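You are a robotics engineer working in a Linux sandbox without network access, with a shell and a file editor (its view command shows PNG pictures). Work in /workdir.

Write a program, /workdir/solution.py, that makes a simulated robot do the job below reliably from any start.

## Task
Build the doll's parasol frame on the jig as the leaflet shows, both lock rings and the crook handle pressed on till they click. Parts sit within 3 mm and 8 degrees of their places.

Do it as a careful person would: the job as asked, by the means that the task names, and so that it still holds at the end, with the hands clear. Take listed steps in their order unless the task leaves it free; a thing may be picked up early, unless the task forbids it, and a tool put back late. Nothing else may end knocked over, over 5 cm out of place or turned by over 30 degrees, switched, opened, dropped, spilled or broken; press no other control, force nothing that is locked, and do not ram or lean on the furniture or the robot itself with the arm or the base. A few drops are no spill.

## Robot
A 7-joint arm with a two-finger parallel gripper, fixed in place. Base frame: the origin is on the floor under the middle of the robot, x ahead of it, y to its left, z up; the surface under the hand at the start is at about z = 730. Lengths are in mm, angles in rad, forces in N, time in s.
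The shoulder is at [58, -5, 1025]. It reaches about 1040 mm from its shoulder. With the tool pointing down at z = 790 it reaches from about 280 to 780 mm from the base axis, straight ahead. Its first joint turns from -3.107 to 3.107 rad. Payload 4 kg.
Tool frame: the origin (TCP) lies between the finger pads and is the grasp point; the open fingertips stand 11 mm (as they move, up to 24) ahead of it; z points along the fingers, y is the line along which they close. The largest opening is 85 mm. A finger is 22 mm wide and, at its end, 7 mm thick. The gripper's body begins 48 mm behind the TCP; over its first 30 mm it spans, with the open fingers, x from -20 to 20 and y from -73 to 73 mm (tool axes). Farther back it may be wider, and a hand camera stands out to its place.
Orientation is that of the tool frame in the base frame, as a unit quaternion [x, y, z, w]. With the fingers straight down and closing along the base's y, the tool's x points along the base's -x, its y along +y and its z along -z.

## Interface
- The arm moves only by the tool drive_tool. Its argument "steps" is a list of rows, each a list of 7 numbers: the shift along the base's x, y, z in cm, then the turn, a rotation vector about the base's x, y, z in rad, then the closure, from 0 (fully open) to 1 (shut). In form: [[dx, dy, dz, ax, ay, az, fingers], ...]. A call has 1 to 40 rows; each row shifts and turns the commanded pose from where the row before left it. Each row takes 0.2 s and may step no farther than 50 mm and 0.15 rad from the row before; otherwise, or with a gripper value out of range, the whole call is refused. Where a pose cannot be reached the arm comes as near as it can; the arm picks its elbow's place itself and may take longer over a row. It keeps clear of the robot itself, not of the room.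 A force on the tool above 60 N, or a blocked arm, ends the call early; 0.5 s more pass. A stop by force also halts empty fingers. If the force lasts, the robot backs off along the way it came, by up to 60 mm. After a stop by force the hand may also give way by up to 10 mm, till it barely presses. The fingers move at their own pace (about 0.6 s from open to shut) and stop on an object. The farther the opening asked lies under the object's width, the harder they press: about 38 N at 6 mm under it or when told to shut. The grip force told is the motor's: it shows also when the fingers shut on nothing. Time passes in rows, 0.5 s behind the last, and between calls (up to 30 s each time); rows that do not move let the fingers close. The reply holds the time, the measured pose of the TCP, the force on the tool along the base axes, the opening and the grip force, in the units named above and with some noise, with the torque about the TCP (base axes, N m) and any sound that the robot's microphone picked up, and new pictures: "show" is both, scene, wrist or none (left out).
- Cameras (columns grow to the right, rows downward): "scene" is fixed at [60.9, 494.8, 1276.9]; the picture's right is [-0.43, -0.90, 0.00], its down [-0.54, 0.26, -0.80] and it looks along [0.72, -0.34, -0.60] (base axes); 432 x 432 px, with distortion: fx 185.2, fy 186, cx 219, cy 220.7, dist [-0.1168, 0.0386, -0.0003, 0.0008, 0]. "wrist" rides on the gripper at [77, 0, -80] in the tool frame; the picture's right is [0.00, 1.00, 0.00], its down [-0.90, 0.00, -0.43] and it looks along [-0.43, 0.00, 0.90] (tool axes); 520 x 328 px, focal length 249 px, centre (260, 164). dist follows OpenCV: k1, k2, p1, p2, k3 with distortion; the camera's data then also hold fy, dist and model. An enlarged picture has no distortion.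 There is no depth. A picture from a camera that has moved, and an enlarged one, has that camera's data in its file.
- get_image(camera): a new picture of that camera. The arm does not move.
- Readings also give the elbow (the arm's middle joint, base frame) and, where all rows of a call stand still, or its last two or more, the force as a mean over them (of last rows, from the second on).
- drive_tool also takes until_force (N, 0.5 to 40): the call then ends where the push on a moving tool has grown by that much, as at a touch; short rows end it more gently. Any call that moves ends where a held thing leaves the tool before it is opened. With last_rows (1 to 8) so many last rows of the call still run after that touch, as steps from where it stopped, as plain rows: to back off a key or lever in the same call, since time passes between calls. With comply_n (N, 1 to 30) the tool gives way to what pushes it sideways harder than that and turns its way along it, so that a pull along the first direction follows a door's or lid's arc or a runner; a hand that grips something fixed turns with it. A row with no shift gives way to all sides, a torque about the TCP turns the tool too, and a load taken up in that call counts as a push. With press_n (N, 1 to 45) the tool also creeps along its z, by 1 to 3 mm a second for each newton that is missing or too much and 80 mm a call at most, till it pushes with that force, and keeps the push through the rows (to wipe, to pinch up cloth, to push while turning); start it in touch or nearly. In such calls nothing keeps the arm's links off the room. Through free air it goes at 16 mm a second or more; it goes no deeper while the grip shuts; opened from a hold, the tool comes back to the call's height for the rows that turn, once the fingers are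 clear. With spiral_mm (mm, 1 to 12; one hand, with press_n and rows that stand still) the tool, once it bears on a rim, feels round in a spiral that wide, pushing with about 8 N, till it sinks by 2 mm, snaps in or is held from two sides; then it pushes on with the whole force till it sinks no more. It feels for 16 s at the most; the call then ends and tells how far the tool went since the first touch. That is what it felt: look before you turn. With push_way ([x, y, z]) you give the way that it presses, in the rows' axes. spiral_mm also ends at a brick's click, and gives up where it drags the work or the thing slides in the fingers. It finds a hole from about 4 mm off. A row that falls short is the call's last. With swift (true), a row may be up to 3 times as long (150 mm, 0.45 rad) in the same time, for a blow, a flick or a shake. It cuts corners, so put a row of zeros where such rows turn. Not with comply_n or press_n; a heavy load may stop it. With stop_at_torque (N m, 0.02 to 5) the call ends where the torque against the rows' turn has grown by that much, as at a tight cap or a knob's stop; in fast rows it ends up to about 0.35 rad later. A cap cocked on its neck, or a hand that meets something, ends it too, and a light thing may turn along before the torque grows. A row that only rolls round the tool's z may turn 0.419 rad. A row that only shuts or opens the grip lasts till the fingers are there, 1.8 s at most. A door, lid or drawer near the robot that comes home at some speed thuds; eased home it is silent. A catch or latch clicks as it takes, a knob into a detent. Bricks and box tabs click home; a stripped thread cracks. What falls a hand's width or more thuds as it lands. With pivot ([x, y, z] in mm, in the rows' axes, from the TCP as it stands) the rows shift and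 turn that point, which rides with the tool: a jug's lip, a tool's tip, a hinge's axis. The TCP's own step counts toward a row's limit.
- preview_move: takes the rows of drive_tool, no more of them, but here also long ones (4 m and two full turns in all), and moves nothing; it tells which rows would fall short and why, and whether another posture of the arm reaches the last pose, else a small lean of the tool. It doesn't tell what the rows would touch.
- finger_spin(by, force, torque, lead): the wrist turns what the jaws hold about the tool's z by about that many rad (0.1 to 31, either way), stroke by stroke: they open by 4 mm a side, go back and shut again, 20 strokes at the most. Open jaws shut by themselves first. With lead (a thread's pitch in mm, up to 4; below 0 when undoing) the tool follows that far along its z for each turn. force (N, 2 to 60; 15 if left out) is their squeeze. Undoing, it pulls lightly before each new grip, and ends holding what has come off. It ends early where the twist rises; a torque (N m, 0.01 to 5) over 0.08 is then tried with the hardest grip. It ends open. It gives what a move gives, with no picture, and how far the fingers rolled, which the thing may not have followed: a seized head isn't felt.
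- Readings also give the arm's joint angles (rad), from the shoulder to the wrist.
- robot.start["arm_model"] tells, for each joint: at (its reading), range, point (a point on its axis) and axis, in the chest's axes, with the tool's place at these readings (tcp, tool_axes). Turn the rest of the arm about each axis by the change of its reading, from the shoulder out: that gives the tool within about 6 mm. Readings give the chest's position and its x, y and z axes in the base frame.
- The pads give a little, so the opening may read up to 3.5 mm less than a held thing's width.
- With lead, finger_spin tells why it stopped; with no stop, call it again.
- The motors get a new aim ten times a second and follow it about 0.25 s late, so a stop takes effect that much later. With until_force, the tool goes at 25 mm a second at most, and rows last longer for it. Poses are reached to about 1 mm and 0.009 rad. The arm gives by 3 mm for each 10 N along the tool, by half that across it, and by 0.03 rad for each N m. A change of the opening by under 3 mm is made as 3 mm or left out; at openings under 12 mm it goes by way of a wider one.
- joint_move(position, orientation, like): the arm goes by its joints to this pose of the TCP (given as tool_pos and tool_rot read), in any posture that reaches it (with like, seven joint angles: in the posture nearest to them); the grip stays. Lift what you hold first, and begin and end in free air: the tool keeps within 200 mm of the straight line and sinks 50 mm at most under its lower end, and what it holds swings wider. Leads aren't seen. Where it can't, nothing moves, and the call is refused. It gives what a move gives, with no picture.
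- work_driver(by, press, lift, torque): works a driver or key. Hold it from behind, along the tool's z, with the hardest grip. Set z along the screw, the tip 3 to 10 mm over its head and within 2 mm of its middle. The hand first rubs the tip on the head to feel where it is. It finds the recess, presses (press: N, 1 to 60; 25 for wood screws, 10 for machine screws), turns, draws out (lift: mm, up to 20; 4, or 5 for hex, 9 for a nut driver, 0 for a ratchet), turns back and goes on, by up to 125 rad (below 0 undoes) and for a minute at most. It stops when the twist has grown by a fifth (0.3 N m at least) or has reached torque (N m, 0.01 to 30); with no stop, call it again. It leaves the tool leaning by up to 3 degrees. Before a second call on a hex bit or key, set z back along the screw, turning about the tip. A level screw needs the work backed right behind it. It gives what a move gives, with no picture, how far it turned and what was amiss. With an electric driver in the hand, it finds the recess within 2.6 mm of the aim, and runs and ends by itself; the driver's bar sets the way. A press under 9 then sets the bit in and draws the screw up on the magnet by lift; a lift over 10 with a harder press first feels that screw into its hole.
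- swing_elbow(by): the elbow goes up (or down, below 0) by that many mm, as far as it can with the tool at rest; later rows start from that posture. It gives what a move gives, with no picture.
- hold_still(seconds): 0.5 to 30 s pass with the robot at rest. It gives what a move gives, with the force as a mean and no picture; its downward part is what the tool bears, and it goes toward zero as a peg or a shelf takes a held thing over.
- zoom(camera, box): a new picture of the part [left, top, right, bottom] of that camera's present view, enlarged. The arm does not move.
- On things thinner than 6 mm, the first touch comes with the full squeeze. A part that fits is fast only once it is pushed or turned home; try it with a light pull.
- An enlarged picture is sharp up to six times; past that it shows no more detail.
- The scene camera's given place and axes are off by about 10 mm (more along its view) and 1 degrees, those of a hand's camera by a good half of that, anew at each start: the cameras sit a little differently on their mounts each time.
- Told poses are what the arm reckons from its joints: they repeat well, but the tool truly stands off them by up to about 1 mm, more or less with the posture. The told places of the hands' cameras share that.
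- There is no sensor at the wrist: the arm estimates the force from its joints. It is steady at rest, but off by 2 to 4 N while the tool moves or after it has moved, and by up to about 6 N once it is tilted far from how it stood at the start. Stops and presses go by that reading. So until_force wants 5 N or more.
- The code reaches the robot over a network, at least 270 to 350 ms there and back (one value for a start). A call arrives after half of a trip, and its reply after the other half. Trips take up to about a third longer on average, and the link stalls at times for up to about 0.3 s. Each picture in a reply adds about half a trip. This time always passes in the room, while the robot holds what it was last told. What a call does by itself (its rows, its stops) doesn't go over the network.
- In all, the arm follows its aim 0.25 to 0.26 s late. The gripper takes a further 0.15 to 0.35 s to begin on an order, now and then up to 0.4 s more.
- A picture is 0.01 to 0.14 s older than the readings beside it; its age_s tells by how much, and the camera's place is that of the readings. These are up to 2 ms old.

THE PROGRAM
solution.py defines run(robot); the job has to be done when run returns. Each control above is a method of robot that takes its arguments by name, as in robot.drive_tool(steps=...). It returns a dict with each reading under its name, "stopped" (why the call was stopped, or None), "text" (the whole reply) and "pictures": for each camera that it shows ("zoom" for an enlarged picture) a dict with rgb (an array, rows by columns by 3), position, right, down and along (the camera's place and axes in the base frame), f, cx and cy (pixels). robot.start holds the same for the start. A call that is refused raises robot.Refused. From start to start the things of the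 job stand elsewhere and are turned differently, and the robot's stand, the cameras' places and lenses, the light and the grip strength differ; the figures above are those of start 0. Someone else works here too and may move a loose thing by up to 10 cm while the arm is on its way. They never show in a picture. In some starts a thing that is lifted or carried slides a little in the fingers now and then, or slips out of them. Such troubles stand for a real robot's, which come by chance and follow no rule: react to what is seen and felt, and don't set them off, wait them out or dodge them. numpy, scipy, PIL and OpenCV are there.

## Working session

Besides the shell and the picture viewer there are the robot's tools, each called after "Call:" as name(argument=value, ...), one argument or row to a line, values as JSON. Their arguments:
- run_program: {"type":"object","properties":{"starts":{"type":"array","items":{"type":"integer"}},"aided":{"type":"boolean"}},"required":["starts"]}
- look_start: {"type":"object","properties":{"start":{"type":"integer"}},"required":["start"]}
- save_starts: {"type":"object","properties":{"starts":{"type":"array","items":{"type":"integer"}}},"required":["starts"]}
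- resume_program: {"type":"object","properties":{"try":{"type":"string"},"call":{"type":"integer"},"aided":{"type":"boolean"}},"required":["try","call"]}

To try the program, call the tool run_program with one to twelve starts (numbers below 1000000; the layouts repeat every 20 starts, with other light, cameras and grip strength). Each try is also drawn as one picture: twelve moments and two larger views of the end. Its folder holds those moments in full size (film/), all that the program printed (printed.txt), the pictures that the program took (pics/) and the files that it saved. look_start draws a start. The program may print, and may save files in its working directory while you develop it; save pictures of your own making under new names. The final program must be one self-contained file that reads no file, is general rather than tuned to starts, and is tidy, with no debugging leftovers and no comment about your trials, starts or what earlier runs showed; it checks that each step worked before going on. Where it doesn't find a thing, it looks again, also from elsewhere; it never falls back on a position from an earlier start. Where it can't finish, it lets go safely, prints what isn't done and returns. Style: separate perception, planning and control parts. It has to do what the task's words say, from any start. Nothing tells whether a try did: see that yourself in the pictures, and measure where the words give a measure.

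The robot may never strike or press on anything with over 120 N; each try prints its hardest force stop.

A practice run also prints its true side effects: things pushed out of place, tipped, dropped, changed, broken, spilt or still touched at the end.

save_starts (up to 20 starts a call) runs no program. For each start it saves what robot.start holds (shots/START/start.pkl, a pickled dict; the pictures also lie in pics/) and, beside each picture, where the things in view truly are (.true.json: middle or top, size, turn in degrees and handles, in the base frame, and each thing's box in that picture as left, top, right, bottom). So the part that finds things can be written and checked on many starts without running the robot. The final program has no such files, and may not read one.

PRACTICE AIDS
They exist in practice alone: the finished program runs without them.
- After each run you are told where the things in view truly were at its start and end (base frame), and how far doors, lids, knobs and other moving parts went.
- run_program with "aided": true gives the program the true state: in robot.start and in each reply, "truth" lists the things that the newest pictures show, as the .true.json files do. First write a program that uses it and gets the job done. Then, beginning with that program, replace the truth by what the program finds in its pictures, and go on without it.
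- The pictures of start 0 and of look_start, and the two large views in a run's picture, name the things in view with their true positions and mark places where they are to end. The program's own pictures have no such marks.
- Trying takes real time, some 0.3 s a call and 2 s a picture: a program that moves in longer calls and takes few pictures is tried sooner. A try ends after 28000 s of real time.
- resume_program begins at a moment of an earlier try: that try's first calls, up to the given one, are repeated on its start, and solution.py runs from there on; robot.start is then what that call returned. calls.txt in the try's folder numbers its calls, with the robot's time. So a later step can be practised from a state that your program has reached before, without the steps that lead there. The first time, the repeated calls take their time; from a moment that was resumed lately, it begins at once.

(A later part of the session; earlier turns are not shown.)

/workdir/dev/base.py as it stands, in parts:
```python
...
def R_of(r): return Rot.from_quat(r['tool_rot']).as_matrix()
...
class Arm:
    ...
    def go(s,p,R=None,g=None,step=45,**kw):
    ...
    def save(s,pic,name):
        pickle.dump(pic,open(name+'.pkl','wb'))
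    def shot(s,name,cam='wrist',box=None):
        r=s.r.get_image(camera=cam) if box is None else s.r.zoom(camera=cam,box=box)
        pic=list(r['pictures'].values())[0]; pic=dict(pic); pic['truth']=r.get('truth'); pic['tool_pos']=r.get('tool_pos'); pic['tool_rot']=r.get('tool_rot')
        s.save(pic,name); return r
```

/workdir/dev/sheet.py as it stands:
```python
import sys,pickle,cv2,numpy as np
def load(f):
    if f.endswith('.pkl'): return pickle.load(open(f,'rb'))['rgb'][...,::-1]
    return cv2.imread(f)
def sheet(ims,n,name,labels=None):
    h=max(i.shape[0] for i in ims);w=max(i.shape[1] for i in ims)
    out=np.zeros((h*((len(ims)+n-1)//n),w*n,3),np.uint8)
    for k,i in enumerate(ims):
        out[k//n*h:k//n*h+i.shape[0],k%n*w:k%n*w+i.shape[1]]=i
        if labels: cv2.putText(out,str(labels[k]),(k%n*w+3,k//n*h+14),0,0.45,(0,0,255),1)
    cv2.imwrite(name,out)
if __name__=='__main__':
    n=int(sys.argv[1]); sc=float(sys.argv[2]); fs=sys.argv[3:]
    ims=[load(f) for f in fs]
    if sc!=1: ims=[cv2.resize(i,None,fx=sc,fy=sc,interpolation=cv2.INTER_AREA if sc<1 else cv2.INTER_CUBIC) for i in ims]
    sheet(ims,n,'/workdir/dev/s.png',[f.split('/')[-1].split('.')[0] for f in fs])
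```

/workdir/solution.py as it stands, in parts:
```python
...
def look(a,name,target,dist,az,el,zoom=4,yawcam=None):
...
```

Call:
run_program(
  starts=[10],
  aided=true,
)

```text
start 10: the program crashed; ended at 60 s after 36 calls; force stops 0; side effects: none; picture: runs/005_start10/film.png
truly, at the start (base frame, mm): short black notch middle [442.0, -73.0, 754.0], turned -90.0 degrees; yellow stop sleeve middle [582.0, -73.0, 753.0], turned -90.0 degrees; tall green runner middle [533.0, -241.0, 752.0], turned -85.0 degrees; gold tip cup middle [730.0, -117.0, 736.0], turned 156.0 degrees; red collar middle [652.0, -73.0, 751.0], turned -90.0 degrees; long bamboo rib middle [601.0, 573.0, 760.0], turned -7.0 degrees; red stretcher middle [463.0, 589.0, 755.0], turned -7.0 degrees; long bamboo rib middle [597.0, 540.0, 760.0], turned -7.0 degrees; red stretcher middle [460.0, 555.0, 755.0], turned -7.0 degrees; long bamboo rib middle [593.0, 506.0, 760.0], turned -7.0 degrees; red stretcher middle [456.0, 522.0, 755.0], turned -7.0 degrees; long bamboo rib middle [590.0, 472.0, 760.0], turned -7.0 degrees; red stretcher middle [452.0, 488.0, 755.0], turned -7.0 degrees; long bamboo rib middle [586.0, 438.0, 760.0], turned -7.0 degrees; red stretcher middle [448.0, 454.0, 755.0], turned -7.0 degrees; long bamboo rib middle [582.0, 405.0, 760.0], turned -7.0 degrees
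truly, at the end (base frame, mm): short black notch middle [442.0, -73.0, 754.0], turned -90.0 degrees; yellow stop sleeve middle [582.0, -73.0, 753.0], turned -90.0 degrees; gold tip cup middle [730.0, -117.0, 736.0], turned 156.0 degrees; long bamboo rib middle [601.0, 573.0, 760.0], turned -7.0 degrees; red stretcher middle [463.0, 589.0, 755.0], turned -7.0 degrees; long bamboo rib middle [597.0, 540.0, 760.0], turned -7.0 degrees; red stretcher middle [460.0, 555.0, 755.0], turned -7.0 degrees; long bamboo rib middle [593.0, 506.0, 760.0], turned -7.0 degrees; red stretcher middle [456.0, 522.0, 755.0], turned -7.0 degrees; long bamboo rib middle [590.0, 472.0, 760.0], turned -7.0 degrees; red stretcher middle [452.0, 488.0, 755.0], turned -7.0 degrees; long bamboo rib middle [586.0, 438.0, 760.0], turned -7.0 degrees; red stretcher middle [448.0, 454.0, 755.0], turned -7.0 degrees; long bamboo rib middle [582.0, 405.0, 760.0], turned -7.0 degrees; red stretcher middle [444.0, 420.0, 755.0], turned -7.0 degrees; white lock ring middle [512.0, -73.0, 752.0], turned -90.0 degrees
 rib', 'centre': [586.0, 438.0, 760.0], 'size': [152.0, 12.0, 16.0], 'yaw': -7.0, 'tilt': 0, 'foot_top_z': [752.0, 768.0]}, {'name': 'red stretcher', 'centre': [448.0, 454.0, 755.0], 'size': [89.0, 12.0, 6.0], 'yaw': -7.0, 'tilt': 0, 'foot_top_z': [752.0, 758.0]}, {'name': 'long bamboo rib', 'centre': [582.0, 405.0, 760.0], 'size': [152.0, 12.0, 16.0], 'yaw': -7.0, 'tilt': 0, 'foot_top_z': [752.0, 768.0]}]
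STOP None [-71.62979404  24.7         -0.9       ] time: 57.1
tool_pos: [560.5, 429.7, 984.1]
tool_rot: [0.0, 0.999, 0.003, -0.054]
force: [0.1, 0.4, -0.9]
moment: [-0.11, 0.02, 0.11]
width: 85.1
gripper_force: 0.0
joint angles: [0.665, 1.21, -1.269, 0.051, 1.169, 1.995, 2.393]
elbow: [374.1, 233.9, 1179.1]
out of reach, approached as far as the arm can: row 2 (row 2: joint 4 at its end (1 is at the shoulder); short by 5.0 mm and 0.0 rad)
joints allow a turn about the tool's z of: [5.411, -0.698]
chest position: [-0.0, 0.1, 1024.8]
chest axes: [[1.0, 0.0, 0.0], [0.0, 1.0, 0.0], [0.0, 0.0, 1.0]]
STOP None [-20.12979404   5.2         28.97756869] time: 59.9
tool_pos: [612.0, 410.2, 895.1]
tool_rot: [0.0, 0.999, 0.003, -0.053]
force: [-0.2, 1.4, -1.5]
moment: [-0.29, -0.1, 0.17]
width: 85.1
gripper_force: 0.0
joint angles: [0.611, 1.34, -1.278, 0.021, 1.199, 1.876, 2.491]
elbow: [400.2, 226.0, 1126.9]
out of reach, approached as far as the arm can: row 4 (row 4: joint 4 at its end (1 is at the shoulder); short by 35.0 mm and 0.017 rad)
joints allow a turn about the tool's z of: [5.411, -0.524]
chest position: [-0.0, 0.1, 1024.8]
chest axes: [[1.0, 0.0, 0.0], [0.0, 1.0, 0.0], [0.0, 0.0, 1.0]]
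Traceback (most recent call last):
  File "solution.py", line 66, in run
    r=look(a,'rib_top',[582,405,755],200,0,rad(85),1.5)
  File "solution.py", line 48, in look
    r=a.shot(name,box=[int(u-w),int(v-h),int(u+w),int(v+h)])
  File "solution.py", line 35, in shot
    r=s.r.get_image(camera=cam) if box is None else s.r.zoom(camera=cam,box=box)
                                                    ~~~~~~~~^^^^^^^^^^^^^^^^^^^^
Refused: -7 is not a number from 0 to 328
```

```bash
cd /workdir; d=runs/005_start10; python3 dev/sheet.py 3 1 $d/{notch_top,notch_obl,runner_top,runner_obl,ring_obl,sleeve_obl,collar_obl,crook_obl,cup_obl,stretch_top}.pkl
```

```text
(no output)
```

View /workdir/dev/s.png

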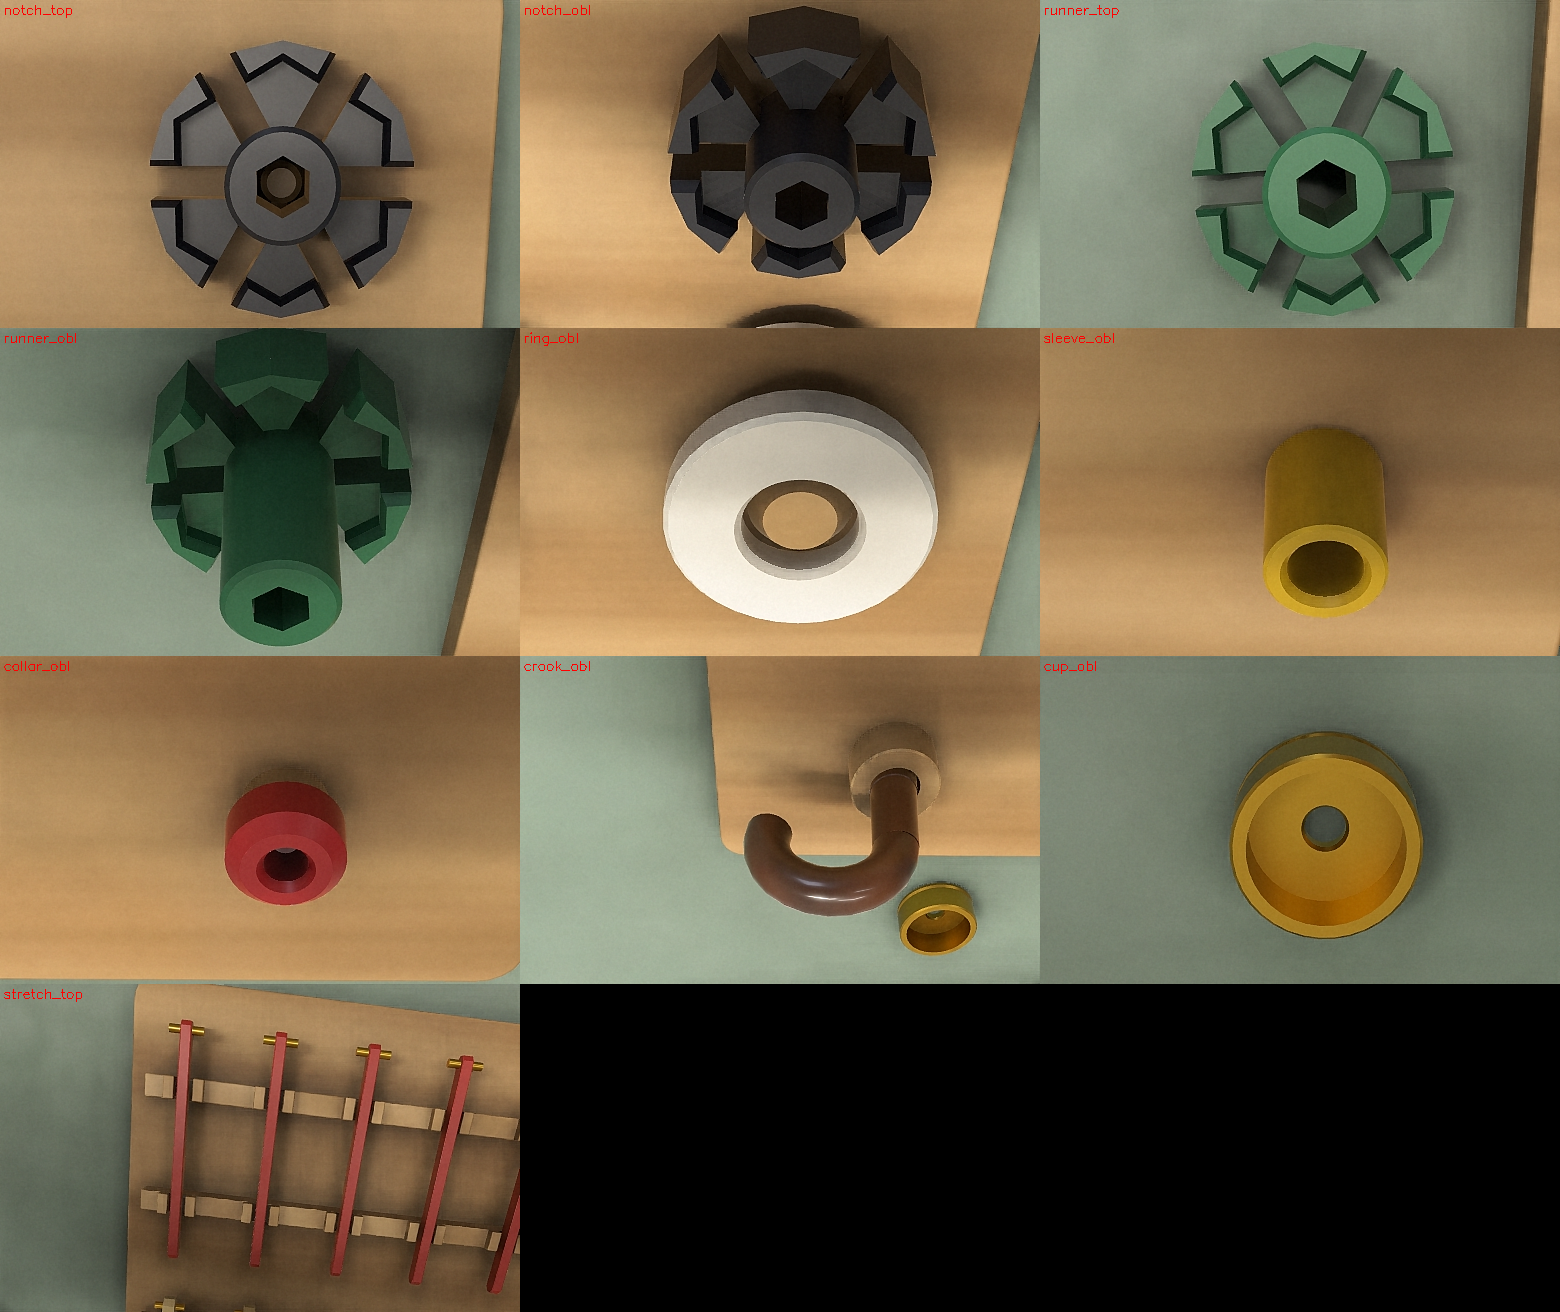

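```bash
cd /workdir; python3 - <<'E'
import re
s=open('dev/e1.py').read()
head=s[:s.index('def run')].replace("int(v-h)","max(0,int(v-h))")
open('dev/look.py','w').write(head)
E
cat > dev/e1.py <<'E'
def run(robot):
    a=Arm(robot)
    rad=np.radians
    r=look(a,'rib_top',[584,420,755],220,rad(10),rad(68),1.7)
    r=look(a,'rib_pin',[515,420,755],200,rad(10),rad(80),5)
    r=look(a,'rib_clip',[590,405,760],200,rad(10),rad(70),5)
    r=look(a,'rib_obl',[582,405,755],220,rad(75),rad(45),2)
    r=look(a,'rib_clip_obl',[590,405,760],220,rad(75),rad(45),6)
    r=look(a,'stretch_obl',[444,420,755],220,rad(75),rad(45),3)
    r=look(a,'jig',[540,150,800],400,rad(0),rad(65),1.2)
    print(r['truth'])
    r=look(a,'jigtop',[540,150,900],220,rad(0),rad(65),1.6)
    r=look(a,'jigside',[540,150,850],300,rad(0),rad(30),1.6)
    print([t for t in r['truth'] if 'jig' in t['name']])
E
cat dev/base.py dev/look.py dev/e1.py > solution.py
```

```text
(no output)
```

Call:
run_program(
  starts=[10],
  aided=true,
)

```text
start 10: the program ran to its end; ended at 35 s after 28 calls; force stops 0; side effects: none; picture: runs/006_start10/film.png
truly, at the start (base frame, mm): short black notch middle [442.0, -73.0, 754.0], turned -90.0 degrees; yellow stop sleeve middle [582.0, -73.0, 753.0], turned -90.0 degrees; tall green runner middle [533.0, -241.0, 752.0], turned -85.0 degrees; gold tip cup middle [730.0, -117.0, 736.0], turned 156.0 degrees; red collar middle [652.0, -73.0, 751.0], turned -90.0 degrees; long bamboo rib middle [601.0, 573.0, 760.0], turned -7.0 degrees; red stretcher middle [463.0, 589.0, 755.0], turned -7.0 degrees; long bamboo rib middle [597.0, 540.0, 760.0], turned -7.0 degrees; red stretcher middle [460.0, 555.0, 755.0], turned -7.0 degrees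; long bamboo rib middle [593.0, 506.0, 760.0], turned -7.0 degrees; red stretcher middle [456.0, 522.0, 755.0], turned -7.0 degrees; long bamboo rib middle [590.0, 472.0, 760.0], turned -7.0 degrees; red stretcher middle [452.0, 488.0, 755.0], turned -7.0 degrees; long bamboo rib middle [586.0, 438.0, 760.0], turned -7.0 degrees; red stretcher middle [448.0, 454.0, 755.0], turned -7.0 degrees; long bamboo rib middle [582.0, 405.0, 760.0], turned -7.0 degrees
truly, at the end (base frame, mm): short black notch middle [442.0, -73.0, 754.0], turned -90.0 degrees; yellow stop sleeve middle [582.0, -73.0, 753.0], turned -90.0 degrees; gold tip cup middle [730.0, -117.0, 736.0], turned 156.0 degrees; red collar middle [652.0, -73.0, 751.0], turned -90.0 degrees; long bamboo rib middle [601.0, 573.0, 760.0], turned -7.0 degrees; red stretcher middle [463.0, 589.0, 755.0], turned -7.0 degrees; long bamboo rib middle [597.0, 540.0, 760.0], turned -7.0 degrees; red stretcher middle [460.0, 555.0, 755.0], turned -7.0 degrees; long bamboo rib middle [593.0, 506.0, 760.0], turned -7.0 degrees; red stretcher middle [456.0, 522.0, 755.0], turned -7.0 degrees; long bamboo rib middle [590.0, 472.0, 760.0], turned -7.0 degrees; red stretcher middle [452.0, 488.0, 755.0], turned -7.0 degrees; long bamboo rib middle [586.0, 438.0, 760.0], turned -7.0 degrees; red stretcher middle [448.0, 454.0, 755.0], turned -7.0 degrees; long bamboo rib middle [582.0, 405.0, 760.0], turned -7.0 degrees; red stretcher middle [444.0, 420.0, 755.0], turned -7.0 degrees
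ort by 23.0 mm and 0.017 rad)
joints allow a turn about the tool's z of: [6.109, 0.0]
chest position: [-0.1, 0.1, 1024.8]
chest axes: [[1.0, 0.0, 0.0001], [0.0, 1.0, 0.0], [-0.0001, 0.0, 1.0]]
[{'name': 'short black notch', 'centre': [442.0, -73.0, 754.0], 'size': [50.0, 51.0, 24.0], 'yaw': -90.0, 'tilt': 0, 'foot_top_z': [742.0, 766.0]}, {'name': 'yellow stop sleeve', 'centre': [582.0, -73.0, 753.0], 'size': [17.0, 18.0, 22.0], 'yaw': -90.0, 'tilt': 0, 'foot_top_z': [742.0, 764.0]}, {'name': 'tall green runner', 'centre': [533.0, -241.0, 752.0], 'size': [50.0, 51.0, 44.0], 'yaw': -85.0, 'tilt': 0, 'foot_top_z': [730.0, 774.0]}, {'name': 'gold tip cup', 'centre': [730.0, -117.0, 736.0], 'size': [30.0, 30.0, 13.0], 'yaw': 156.0, 'tilt': 180, 'foot_top_z': [730.0, 743.0]}, {'name': 'red collar', 'centre': [652.0, -73.0, 751.0], 'size': [17.0, 18.0, 11.0], 'yaw': -90.0, 'tilt': 0, 'foot_top_z': [746.0, 757.0]}, {'name': 'long bamboo rib', 'centre': [601.0, 573.0, 760.0], 'size': [152.0, 12.0, 16.0], 'yaw': -7.0, 'tilt': 0, 'foot_top_z': [752.0, 768.0]}, {'name': 'red stretcher', 'centre': [463.0, 589.0, 755.0], 'size': [89.0, 12.0, 6.0], 'yaw': -7.0, 'tilt': 0, 'foot_top_z': [752.0, 758.0]}, {'name': 'long bamboo rib', 'centre': [597.0, 540.0, 760.0], 'size': [152.0, 12.0, 16.0], 'yaw': -7.0, 'tilt': 0, 'foot_top_z': [752.0, 768.0]}, {'name': 'red stretcher', 'centre': [460.0, 555.0, 755.0], 'size': [89.0, 12.0, 6.0], 'yaw': -7.0, 'tilt': 0, 'foot_top_z': [752.0, 758.0]}, {'name': 'long bamboo rib', 'centre': [593.0, 506.0, 760.0], 'size': [152.0, 12.0, 16.0], 'yaw': -7.0, 'tilt': 0, 'foot_top_z': [752.0, 768.0]}, {'name': 'red stretcher', 'centre': [456.0, 522.0, 755.0], 'size': [89.0, 12.0, 6.0], 'yaw': -7.0, 'tilt': 0, 'foot_top_z': [752.0, 758.0]}, {'name': 'long bamboo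 rib', 'centre': [590.0, 472.0, 760.0], 'size': [152.0, 12.0, 16.0], 'yaw': -7.0, 'tilt': 0, 'foot_top_z': [752.0, 768.0]}, {'name': 'red stretcher', 'centre': [452.0, 488.0, 755.0], 'size': [89.0, 12.0, 6.0], 'yaw': -7.0, 'tilt': 0, 'foot_top_z': [752.0, 758.0]}, {'name': 'long bamboo rib', 'centre': [586.0, 438.0, 760.0], 'size': [152.0, 12.0, 16.0], 'yaw': -7.0, 'tilt': 0, 'foot_top_z': [752.0, 768.0]}, {'name': 'red stretcher', 'centre': [448.0, 454.0, 755.0], 'size': [89.0, 12.0, 6.0], 'yaw': -7.0, 'tilt': 0, 'foot_top_z': [752.0, 758.0]}, {'name': 'long bamboo rib', 'centre': [582.0, 405.0, 760.0], 'size': [152.0, 12.0, 16.0], 'yaw': -7.0, 'tilt': 0, 'foot_top_z': [752.0, 768.0]}]
[]
```

```bash
cd /workdir; d=runs/006_start10; python3 dev/sheet.py 3 1 $d/{rib_top,rib_pin,rib_clip,rib_obl,rib_clip_obl,stretch_obl,jig,jigtop,jigside}.pkl; grep -E "STOP|reach" $d/printed.txt | cut -c1-200
```

```text
STOP None [-4.29186606  1.46137614 -2.38966712] time: 14.3
out of reach, approached as far as the arm can: row 1 (row 1: joint 7 at its end (1 is at the shoulder); short by 5.0 mm and 0.0 rad)
STOP None [  1.2  -1.9 -54.4] time: 16.1
out of reach, approached as far as the arm can: row 2 (row 2: joint 7 at its end (1 is at the shoulder); short by 23.0 mm and 0.017 rad)
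```

View /workdir/dev/s.png

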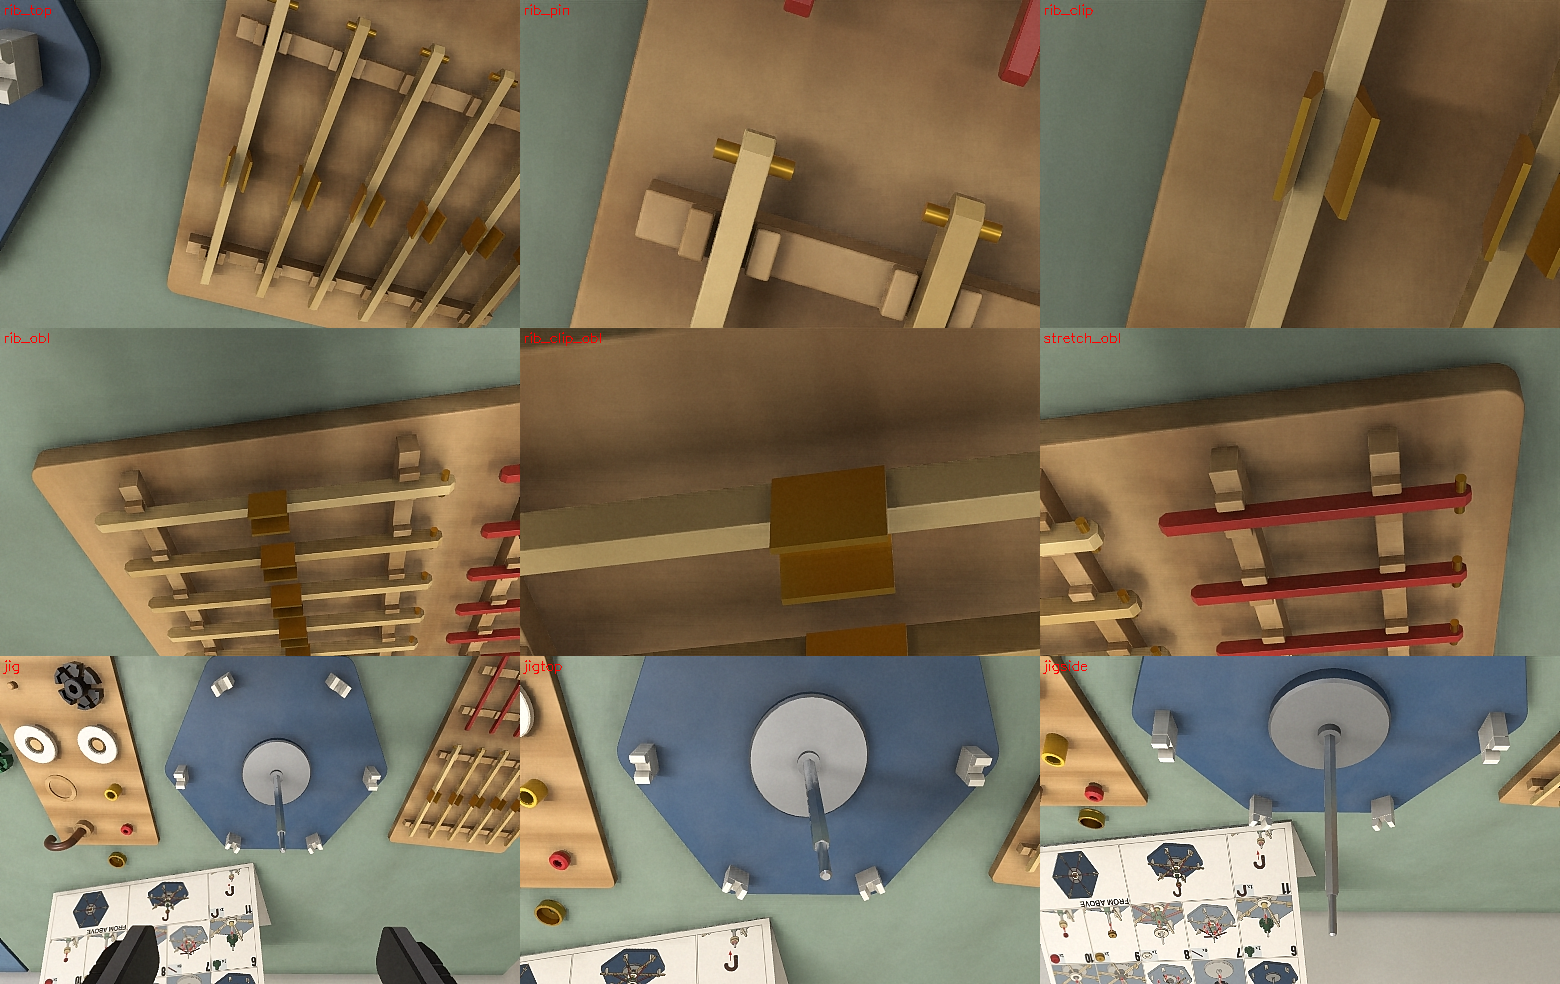

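```bash
cd /workdir
cat > dev/e1.py <<'E'
def run(robot):
    a=Arm(robot)
    sc=robot.start['pictures']['scene']
    c,al,ri,dn=[np.array(sc[k]) for k in ('position','along','right','down')]
    print(c,al,ri,dn)
    # hand pointing along the picture's down, seen along its y and x axis
    z=np.array([0,0,-1.]); h=np.array([al[0],al[1],0]); h/=np.linalg.norm(h)
    mid=c+h*330+np.array([0,0,-130])
    v=mid-c; v/=np.linalg.norm(v)
    zt=z-v*(z@v); zt/=np.linalg.norm(zt)
    def box(p,half):
        q=p-c; u=sc['cx']+sc['f']*(q@ri)/(q@al); w=sc['cy']+sc['f']*(q@dn)/(q@al)
        return [int(max(0,u-half)),int(max(0,w-half)),int(min(432,u+half)),int(min(432,w+half))]
    for name,yv in (('hy',v),('hx',np.cross(v,zt))):
        best=None
        for sg in (1,-1):
            y=yv*sg; R=np.array([np.cross(y,zt),y,zt]).T
            ang=np.linalg.norm(Rot.from_matrix(R@a.R.T).as_rotvec())
            if best is None or ang<best[0]: best=(ang,R)
        R=best[1]; p=mid+zt*90
        try:
            r=robot.joint_move(position=[float(x) for x in p],orientation=[float(x) for x in Rot.from_matrix(R).as_quat()])
        except robot.Refused as e:
            print(name,e); continue
        a.p=np.array(r['tool_pos']); a.R=R_of(r)
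        for g in (0,0.42,0.75,1):
            r=a.go(a.p,g=g)
            a.shot(f'{name}_{int(g*100)}',cam='scene',box=box(mid,85))
            d=pickle.load(open(f'{name}_{int(g*100)}.pkl','rb')); d['tool_pos']=r['tool_pos']; d['tool_rot']=r['tool_rot']; d['width']=r['width']; a.save(d,f'{name}_{int(g*100)}')
            print(name,g,r['width'])
            if name=='hy': a.shot(f'w_{int(g*100)}')
E
cat dev/base.py dev/look.py dev/e1.py > solution.py
```

```text
(no output)
```

Call:
run_program(
  starts=[10],
  aided=true,
)

```text
start 10: the program ran to its end; ended at 40 s after 22 calls; force stops 0; side effects: none; picture: runs/007_start10/film.png
truly, at the start (base frame, mm): short black notch middle [442.0, -73.0, 754.0], turned -90.0 degrees; yellow stop sleeve middle [582.0, -73.0, 753.0], turned -90.0 degrees; tall green runner middle [533.0, -241.0, 752.0], turned -85.0 degrees; gold tip cup middle [730.0, -117.0, 736.0], turned 156.0 degrees; red collar middle [652.0, -73.0, 751.0], turned -90.0 degrees; long bamboo rib middle [601.0, 573.0, 760.0], turned -7.0 degrees; red stretcher middle [463.0, 589.0, 755.0], turned -7.0 degrees; long bamboo rib middle [597.0, 540.0, 760.0], turned -7.0 degrees; red stretcher middle [460.0, 555.0, 755.0], turned -7.0 degrees; long bamboo rib middle [593.0, 506.0, 760.0], turned -7.0 degrees; red stretcher middle [456.0, 522.0, 755.0], turned -7.0 degrees; long bamboo rib middle [590.0, 472.0, 760.0], turned -7.0 degrees; red stretcher middle [452.0, 488.0, 755.0], turned -7.0 degrees; long bamboo rib middle [586.0, 438.0, 760.0], turned -7.0 degrees; red stretcher middle [448.0, 454.0, 755.0], turned -7.0 degrees; long bamboo rib middle [582.0, 405.0, 760.0], turned -7.0 degrees
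truly, at the end (base frame, mm): short black notch middle [442.0, -73.0, 754.0], turned -90.0 degrees; yellow stop sleeve middle [582.0, -73.0, 753.0], turned -90.0 degrees; tall green runner middle [533.0, -241.0, 752.0], turned -85.0 degrees; gold tip cup middle [730.0, -117.0, 736.0], turned 156.0 degrees; red collar middle [652.0, -73.0, 751.0], turned -90.0 degrees; long bamboo rib middle [601.0, 573.0, 760.0], turned -7.0 degrees; red stretcher middle [463.0, 589.0, 755.0], turned -7.0 degrees; long bamboo rib middle [597.0, 540.0, 760.0], turned -7.0 degrees; red stretcher middle [460.0, 555.0, 755.0], turned -7.0 degrees; long bamboo rib middle [593.0, 506.0, 760.0], turned -7.0 degrees; red stretcher middle [456.0, 522.0, 755.0], turned -7.0 degrees; long bamboo rib middle [590.0, 472.0, 760.0], turned -7.0 degrees; red stretcher middle [452.0, 488.0, 755.0], turned -7.0 degrees; long bamboo rib middle [586.0, 438.0, 760.0], turned -7.0 degrees; red stretcher middle [448.0, 454.0, 755.0], turned -7.0 degrees; long bamboo rib middle [582.0, 405.0, 760.0], turned -7.0 degrees
[ 228.7  495.1 1274.7] [ 0.5725 -0.3223 -0.7539] [-0.4905 -0.8714  0.    ] [-0.657   0.3698 -0.657 ]
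hy 0 85.1
hy 0.42 49.2
hy 0.75 21.3
hy 1 0.0
hx 0 85.1
hx 0.42 49.2
hx 0.75 21.3
hx 1 0.0
```

```bash
cd /workdir; cat > dev/hand.py <<'E'
import pickle,numpy as np,cv2,sys
sys.path.insert(0,'dev')
from sheet import sheet
from base import *
ims=[]
for n in ('hy_75','hx_0','hx_42','hx_75'):
    d=pickle.load(open(f'runs/007_start10/{n}.pkl','rb'))
    R=R_of(d);p=np.array(d['tool_pos'])
    S=2.0
    u,z=np.meshgrid(np.arange(-120,120,1/S),np.arange(-300,40,1/S))
    ax=R[:,0] if n[1]=='y' else R[:,1]
    P=p+u[...,None]*ax+z[...,None]*R[:,2]-d['position']
    w=P@d['along']
    im=cv2.remap(d['rgb'][...,::-1],(d['cx']+d['f']*(P@d['right'])/w).astype('f4'),(d['cy']+d['f']*(P@d['down'])/w).astype('f4'),cv2.INTER_CUBIC)
    im=(255*(im/255.)**0.6).astype(np.uint8)
    for k in range(-120,120,20):
        for j in range(-300,40,20):
            cv2.circle(im,(int((k+120)*S),int((j+300)*S)),1,(0,0,255) if k and j else (0,255,0),-1)
    ims.append(im)
    print(n,np.linalg.norm(p-d['position']), R.T@(d['position']-p))
sheet(ims,4,'dev/s.png')
E
python3 dev/hand.py
```

```text
hy_75 365.90273297694847 [ -1.58455167 354.90557949 -89.01869941]
hx_0 365.9458566509532 [-354.58759158   -0.77907356  -90.46216305]
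hx_42 365.875142637485 [-354.50636273   -0.82791005  -90.49405146]
hx_75 365.875142637485 [-354.50636273   -0.82791005  -90.49405146]
```

View /workdir/dev/s.png

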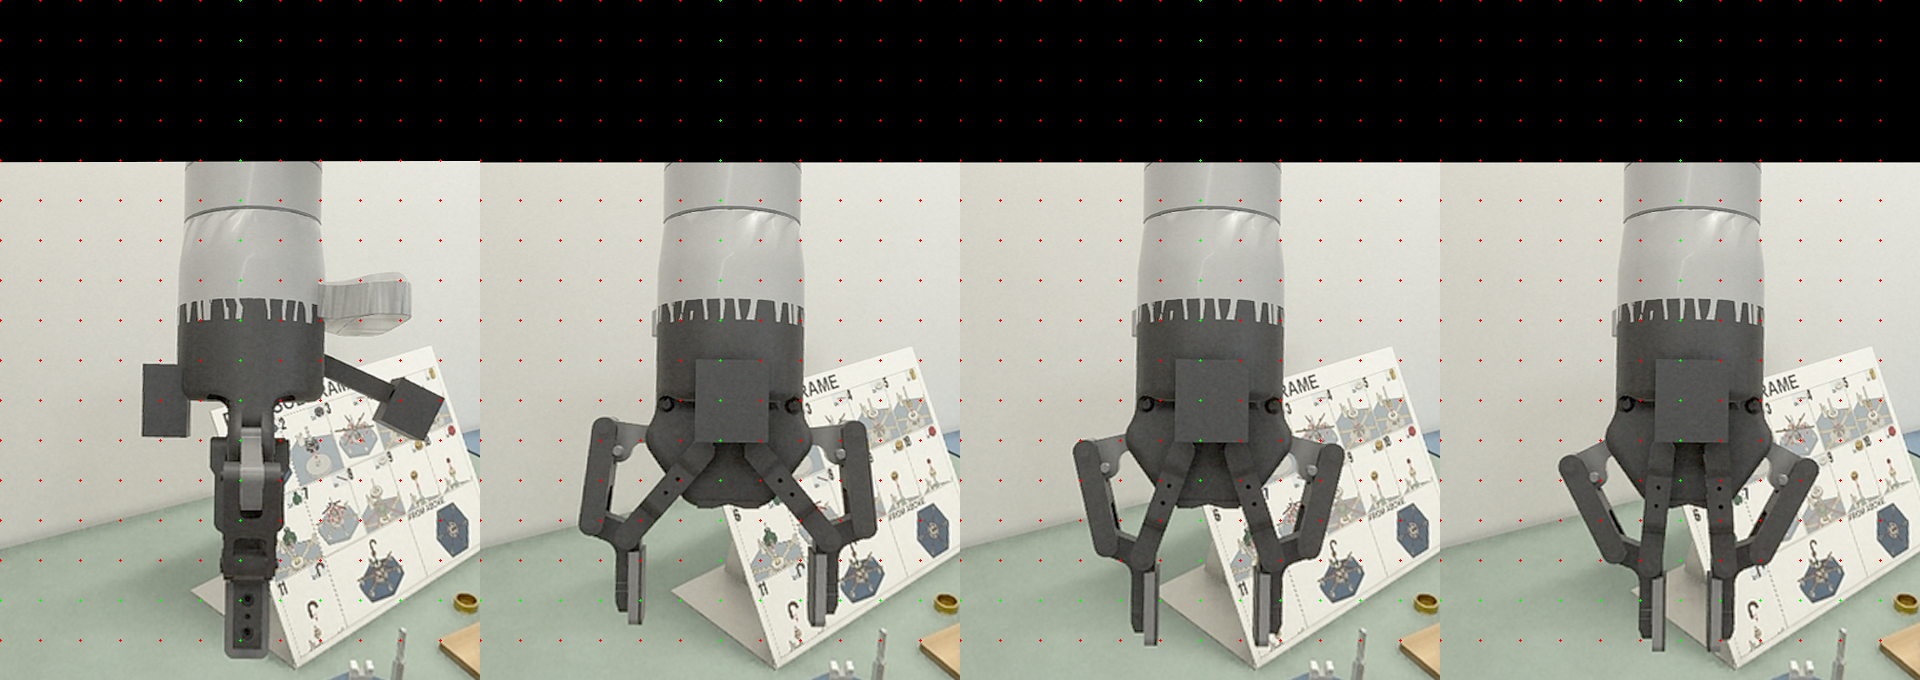

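```bash
cd /workdir
python3 - <<'E'
import pickle,numpy as np,sys
sys.path.insert(0,'dev')
from base import *
np.set_printoptions(precision=4,suppress=True,linewidth=150)
Ps=[];Rs=[]
for s in range(20):
    d=pickle.load(open(f'shots/{s}/start.pkl','rb')); w=d['pictures']['wrist']; R=R_of(d)
    Rc=np.array([w['right'],w['down'],w['along']]).T
    Ps.append(R.T@(w['position']-d['tool_pos'])); Rs.append(Rot.from_matrix(R.T@Rc).as_rotvec())
    if s<6 or 'dist' in w: print(s,Ps[-1],Rs[-1],w['f'],w['cx'],w['cy'],'dist' in w, d['joint angles'])
print(np.mean(Ps,0),np.std(Ps,0),np.std(Rs,0));print(Rot.from_rotvec(np.mean(Rs,0)).as_matrix())
def bp(d,u,v,z):
    r=d['along']+(u-d['cx'])/d['f']*d['right']+(v-d['cy'])/d['f']*d['down']
    return d['position']+r*(z-d['position'][2])/r[2]
d=pickle.load(open('runs/006_start10/jigtop.pkl','rb')); print(bp(d,826-520,876-656,930),bp(d,809-520,757-656,755))
d=pickle.load(open('runs/006_start10/jigside.pkl','rb')); print(bp(d,1333-1040,935-656,930))
E
```

```text
0 [ 76.4  -0.5 -80.2] [-0.3502 -0.3467  1.5426] 249.1 260.0 164.0 False [-0.466, 0.618, -0.927, 1.401, 0.492, 1.363, 2.672]
1 [ 77.5   0.6 -80.2] [-0.3482 -0.3478  1.5434] 249.1 260.0 164.0 False [0.234, 0.278, -0.482, 1.494, 0.129, 1.401, 2.421]
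2 [ 78.0394  -0.4606 -80.3555] [-0.3478 -0.3477  1.5422] 249.1 260.0 164.0 False [0.485, 0.508, -0.274, 1.408, 0.141, 1.244, 2.368]
3 [ 76.1  -0.7 -76.4] [-0.3481 -0.3496  1.5416] 249.1 260.0 164.0 False [0.752, 0.258, -0.056, 1.489, 0.016, 1.396, 2.332]
4 [ 77.9   0.3 -79.9] [-0.3491 -0.3478  1.5432] 249.1 260.0 164.0 False [0.485, 0.255, -0.269, 1.457, 0.068, 1.438, 2.388]
5 [ 77.1585   0.9542 -80.0458] [-0.35   -0.3495  1.5427] 249.1 260.0 164.0 False [0.22, 0.525, 0.756, 1.447, -0.363, 1.312, -2.58]
[ 77.0889  -0.1494 -79.7504] [0.6931 0.6029 1.1391] [0.0011 0.001  0.0011]
[[ 0.     -0.9026 -0.4304]
 [ 1.     -0.0002  0.0006]
 [-0.0006 -0.4304  0.9026]]
[556.6388 174.3573 930.    ] [552.5041 175.2773 755.    ]
[569.9856 175.8389 930.    ]
```

```bash
cd /workdir; cat > dev/base.py <<'E'
import numpy as np, cv2, pickle, json
from scipy.spatial.transform import Rotation as Rot
rad=np.radians
def R_of(r): return Rot.from_quat(r['tool_rot']).as_matrix()
def Rtool(phi,lean=0.):
    c,s=np.cos(phi),np.sin(phi)
    return np.array([[c,s,0],[s,-c,0],[0,0,-1.]])@Rot.from_rotvec([0,-lean,0]).as_matrix()
CAM_P=np.array([77.,0,-80]); CAM_A=np.radians(25.5)
class Arm:
    def __init__(s,robot):
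        s.r=robot; s.last=robot.start; s.p=np.array(robot.start['tool_pos'],float); s.g=0.; s.lean=0.
        s.phi=np.pi if robot.start['joint angles'][6]>0 else -np.pi
        s.log=[]
    def go(s,p,phi=None,lean=None,g=None,step=45,**kw):
        p=np.array(p,float)
        phi=s.phi if phi is None else phi; lean=s.lean if lean is None else lean
        if g is not None: s.g=g
        n=int(max(1,np.ceil(np.linalg.norm(p-s.p)/step),np.ceil(np.hypot(phi-s.phi,lean-s.lean)/0.14)))
        rows=[];R0=Rtool(s.phi,s.lean)
        for i in range(1,n+1):
            R=Rtool(s.phi+(phi-s.phi)*i/n,s.lean+(lean-s.lean)*i/n)
            rows.append([float(x) for x in (*((p-s.p)/n/10),*Rot.from_matrix(R@R0.T).as_rotvec(),s.g)]); R0=R
        for i in range(0,len(rows),40):
            s.last=s.r.drive_tool(steps=rows[i:i+40],**kw)
        s.p=p; s.phi=phi; s.lean=lean
        e=np.array(s.last['tool_pos'])-s.p; er=Rot.from_matrix(R_of(s.last)@R0.T).as_rotvec()
        with open('moves.txt','a') as f: print(np.round(p),round(np.degrees(phi)),round(np.degrees(lean)),'err',np.round(e,1),np.round(er,3),s.last['joint angles'],s.last['stopped'],s.last['force'],s.last['time'],file=f)
        if s.last['stopped'] or np.linalg.norm(e)>5:
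            print('STOP',s.last['stopped'],e); s.p=np.array(s.last['tool_pos'],float)
        return s.last
    def shot(s,name,cam='wrist',box=None):
        r=s.r.get_image(camera=cam) if box is None else s.r.zoom(camera=cam,box=box)
        pic=dict(list(r['pictures'].values())[0]); pic['truth']=r.get('truth')
        for k in ('tool_pos','tool_rot','width','joint angles'): pic[k]=s.last[k]
        pickle.dump(pic,open(name+'.pkl','wb')); return r
    def look(s,name,target,dist,phi,el,zoom=4,up=0.2,safe=975):
        """camera stands on the phi side of the target, at elevation el; target is `up` rad above the picture's middle"""
        target=np.array(target,float); az=np.arctan2(target[1],target[0]-60)
        phi=az+(phi-az+np.pi)%(2*np.pi)-np.pi
        c=target+dist*np.array([np.cos(phi)*np.cos(el),np.sin(phi)*np.cos(el),np.sin(el)])
        lean=np.pi/2-el+up-CAM_A
        p=c-Rtool(phi,lean)@CAM_P
        if (np.linalg.norm(p-s.p)>100 or abs(phi-s.phi)>1) and min(p[2],s.p[2])<safe:
            s.go([s.p[0],s.p[1],max(s.p[2],safe)]); s.go([p[0],p[1],max(p[2],safe)],phi,lean)
        s.go(p,phi,lean)
        u,v=260,164-249*np.tan(up); w,h=260/zoom,164/zoom
        return s.shot(name,box=None if zoom==1 else [int(u-w),max(0,int(v-h)),int(u+w),int(v+h)])
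E
cat > dev/e1.py <<'E'
def run(robot):
    a=Arm(robot)
    J=[552,175,760]
    for k,ph in enumerate((170,100,10,-80,-150)):
        a.look(f'jig{k}',J,340,rad(ph),rad(80 if abs(ph)<90 else 68),1.25,up=0.1)
    a.look('stick0',[552,175,910],170,rad(-160),rad(25),4)
    a.look('stick1',[552,175,925],170,rad(-160),rad(65),6)
    a.look('stick2',[552,175,910],170,rad(-90),rad(25),4)
    a.look('foot0',[552,175,760],260,rad(-90),rad(35),4)
    a.look('fork0',[552,45,770],190,rad(-90),rad(45),4)
    a.look('fork1',[552,45,770],190,rad(-160),rad(45),4)
    a.look('fork2',[552,45,770],190,rad(-160),rad(85),4)
    for k,(ph,el) in enumerate(((-160,85),(-160,40),(-70,40),(90,85))):
        a.look(f'notch{k}',[442,-73,755],190,rad(ph),rad(el),3.5)
    for k,(ph,el) in enumerate(((-160,85),(-170,35),(-80,35))):
        a.look(f'runner{k}',[533,-241,752],190,rad(ph),rad(el),3.2)
    for k,(ph,el) in enumerate(((-100,80),(-90,35))):
        a.look(f'ring{k}',[512,-157,752],190,rad(ph),rad(el),3.5)
    for k,(ph,el) in enumerate(((-160,85),(-170,40))):
        a.look(f'sleeve{k}',[582,-73,752],190,rad(ph),rad(el),6)
        a.look(f'collar{k}',[652,-73,752],190,rad(ph),rad(el),6)
        a.look(f'crook{k}',[652,-175,775],200,rad(ph),rad(el),3)
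    a.look('crook2',[652,-175,775],200,rad(-100),rad(40),3)
    a.look('cup0',[730,-117,737],200,rad(-160),rad(75),5)
    a.look('cup1',[730,-117,737],200,rad(-110),rad(35),5)
    a.look('board0',[547,-115,745],300,rad(-160),rad(80),1.1,up=0.05)
    a.look('board1',[547,-115,745],300,rad(-90),rad(50),1.1,up=0.1)
    a.look('rack0',[540,500,755],300,rad(-160),rad(70),1.1,up=0.05)
    a.look('rack1',[540,500,755],300,rad(-90),rad(55),1.1,up=0.05)
    a.look('rib0',[582,405,757],200,rad(-97),rad(40),2.5)
    a.look('rib1',[582,405,757],200,rad(-97),rad(80),2.5)
    a.look('rib2',[516,413,757],180,rad(-97),rad(40),6)
    a.look('rib3',[516,413,757],180,rad(-97),rad(85),6)
    a.look('rib4',[592,404,757],180,rad(-187),rad(50),6)
    a.look('str0',[444,420,755],180,rad(-97),rad(40),3.5)
    a.look('str1',[444,420,755],180,rad(-97),rad(85),3.5)
    a.look('str2',[444,420,755],180,rad(-7),rad(75),2.5)
E
cat dev/base.py dev/e1.py > solution.py
```

```text
(no output)
```

Call:
run_program(
  starts=[10],
  aided=true,
)

```text
start 10: the program ran to its end; ended at 230 s after 130 calls; force stops 0; side effects: none; picture: runs/008_start10/film.png
truly, at the start (base frame, mm): short black notch middle [442.0, -73.0, 754.0], turned -90.0 degrees; yellow stop sleeve middle [582.0, -73.0, 753.0], turned -90.0 degrees; tall green runner middle [533.0, -241.0, 752.0], turned -85.0 degrees; gold tip cup middle [730.0, -117.0, 736.0], turned 156.0 degrees; red collar middle [652.0, -73.0, 751.0], turned -90.0 degrees; long bamboo rib middle [601.0, 573.0, 760.0], turned -7.0 degrees; red stretcher middle [463.0, 589.0, 755.0], turned -7.0 degrees; long bamboo rib middle [597.0, 540.0, 760.0], turned -7.0 degrees; red stretcher middle [460.0, 555.0, 755.0], turned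 -7.0 degrees; long bamboo rib middle [593.0, 506.0, 760.0], turned -7.0 degrees; red stretcher middle [456.0, 522.0, 755.0], turned -7.0 degrees; long bamboo rib middle [590.0, 472.0, 760.0], turned -7.0 degrees; red stretcher middle [452.0, 488.0, 755.0], turned -7.0 degrees; long bamboo rib middle [586.0, 438.0, 760.0], turned -7.0 degrees; red stretcher middle [448.0, 454.0, 755.0], turned -7.0 degrees; long bamboo rib middle [582.0, 405.0, 760.0], turned -7.0 degrees
truly, at the end (base frame, mm): short black notch middle [442.0, -73.0, 754.0], turned -90.0 degrees; gold tip cup middle [730.0, -117.0, 736.0], turned 156.0 degrees; long bamboo rib middle [601.0, 573.0, 760.0], turned -7.0 degrees; red stretcher middle [463.0, 589.0, 755.0], turned -7.0 degrees; long bamboo rib middle [597.0, 540.0, 760.0], turned -7.0 degrees; red stretcher middle [460.0, 555.0, 755.0], turned -7.0 degrees; long bamboo rib middle [593.0, 506.0, 760.0], turned -7.0 degrees; red stretcher middle [456.0, 522.0, 755.0], turned -7.0 degrees; long bamboo rib middle [590.0, 472.0, 760.0], turned -7.0 degrees; red stretcher middle [452.0, 488.0, 755.0], turned -7.0 degrees; long bamboo rib middle [586.0, 438.0, 760.0], turned -7.0 degrees; red stretcher middle [448.0, 454.0, 755.0], turned -7.0 degrees; long bamboo rib middle [582.0, 405.0, 760.0], turned -7.0 degrees; red stretcher middle [444.0, 420.0, 755.0], turned -7.0 degrees; rib board middle [544.0, 494.0, 743.0], turned -97.0 degrees; blue frame jig middle [552.0, 170.0, 830.0], turned -90.0 degrees
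STOP None [ 2.6       6.512724 -1.1     ]
STOP None [-7.82260478  4.26419628  0.5       ]
STOP None [-0.42260478  0.36419628 -9.4       ]
STOP None [  11.09465816 -213.15636581   -1.3       ]
STOP None [   7.59465816 -182.45636581   16.24783497]
STOP None [-29.23320471  22.80433303   0.2       ]
STOP None [ -0.43320471  -1.29566697 -26.6       ]
STOP None [24.58360745  1.97170591 -3.7       ]
STOP None [18.48360745 -0.22829409 79.93804867]
STOP None [  4.776561   -45.12810464  -0.8       ]
STOP None [  4.876561   -26.42810464  77.89074567]
STOP None [ -1.   -1.6 -27.3]
```

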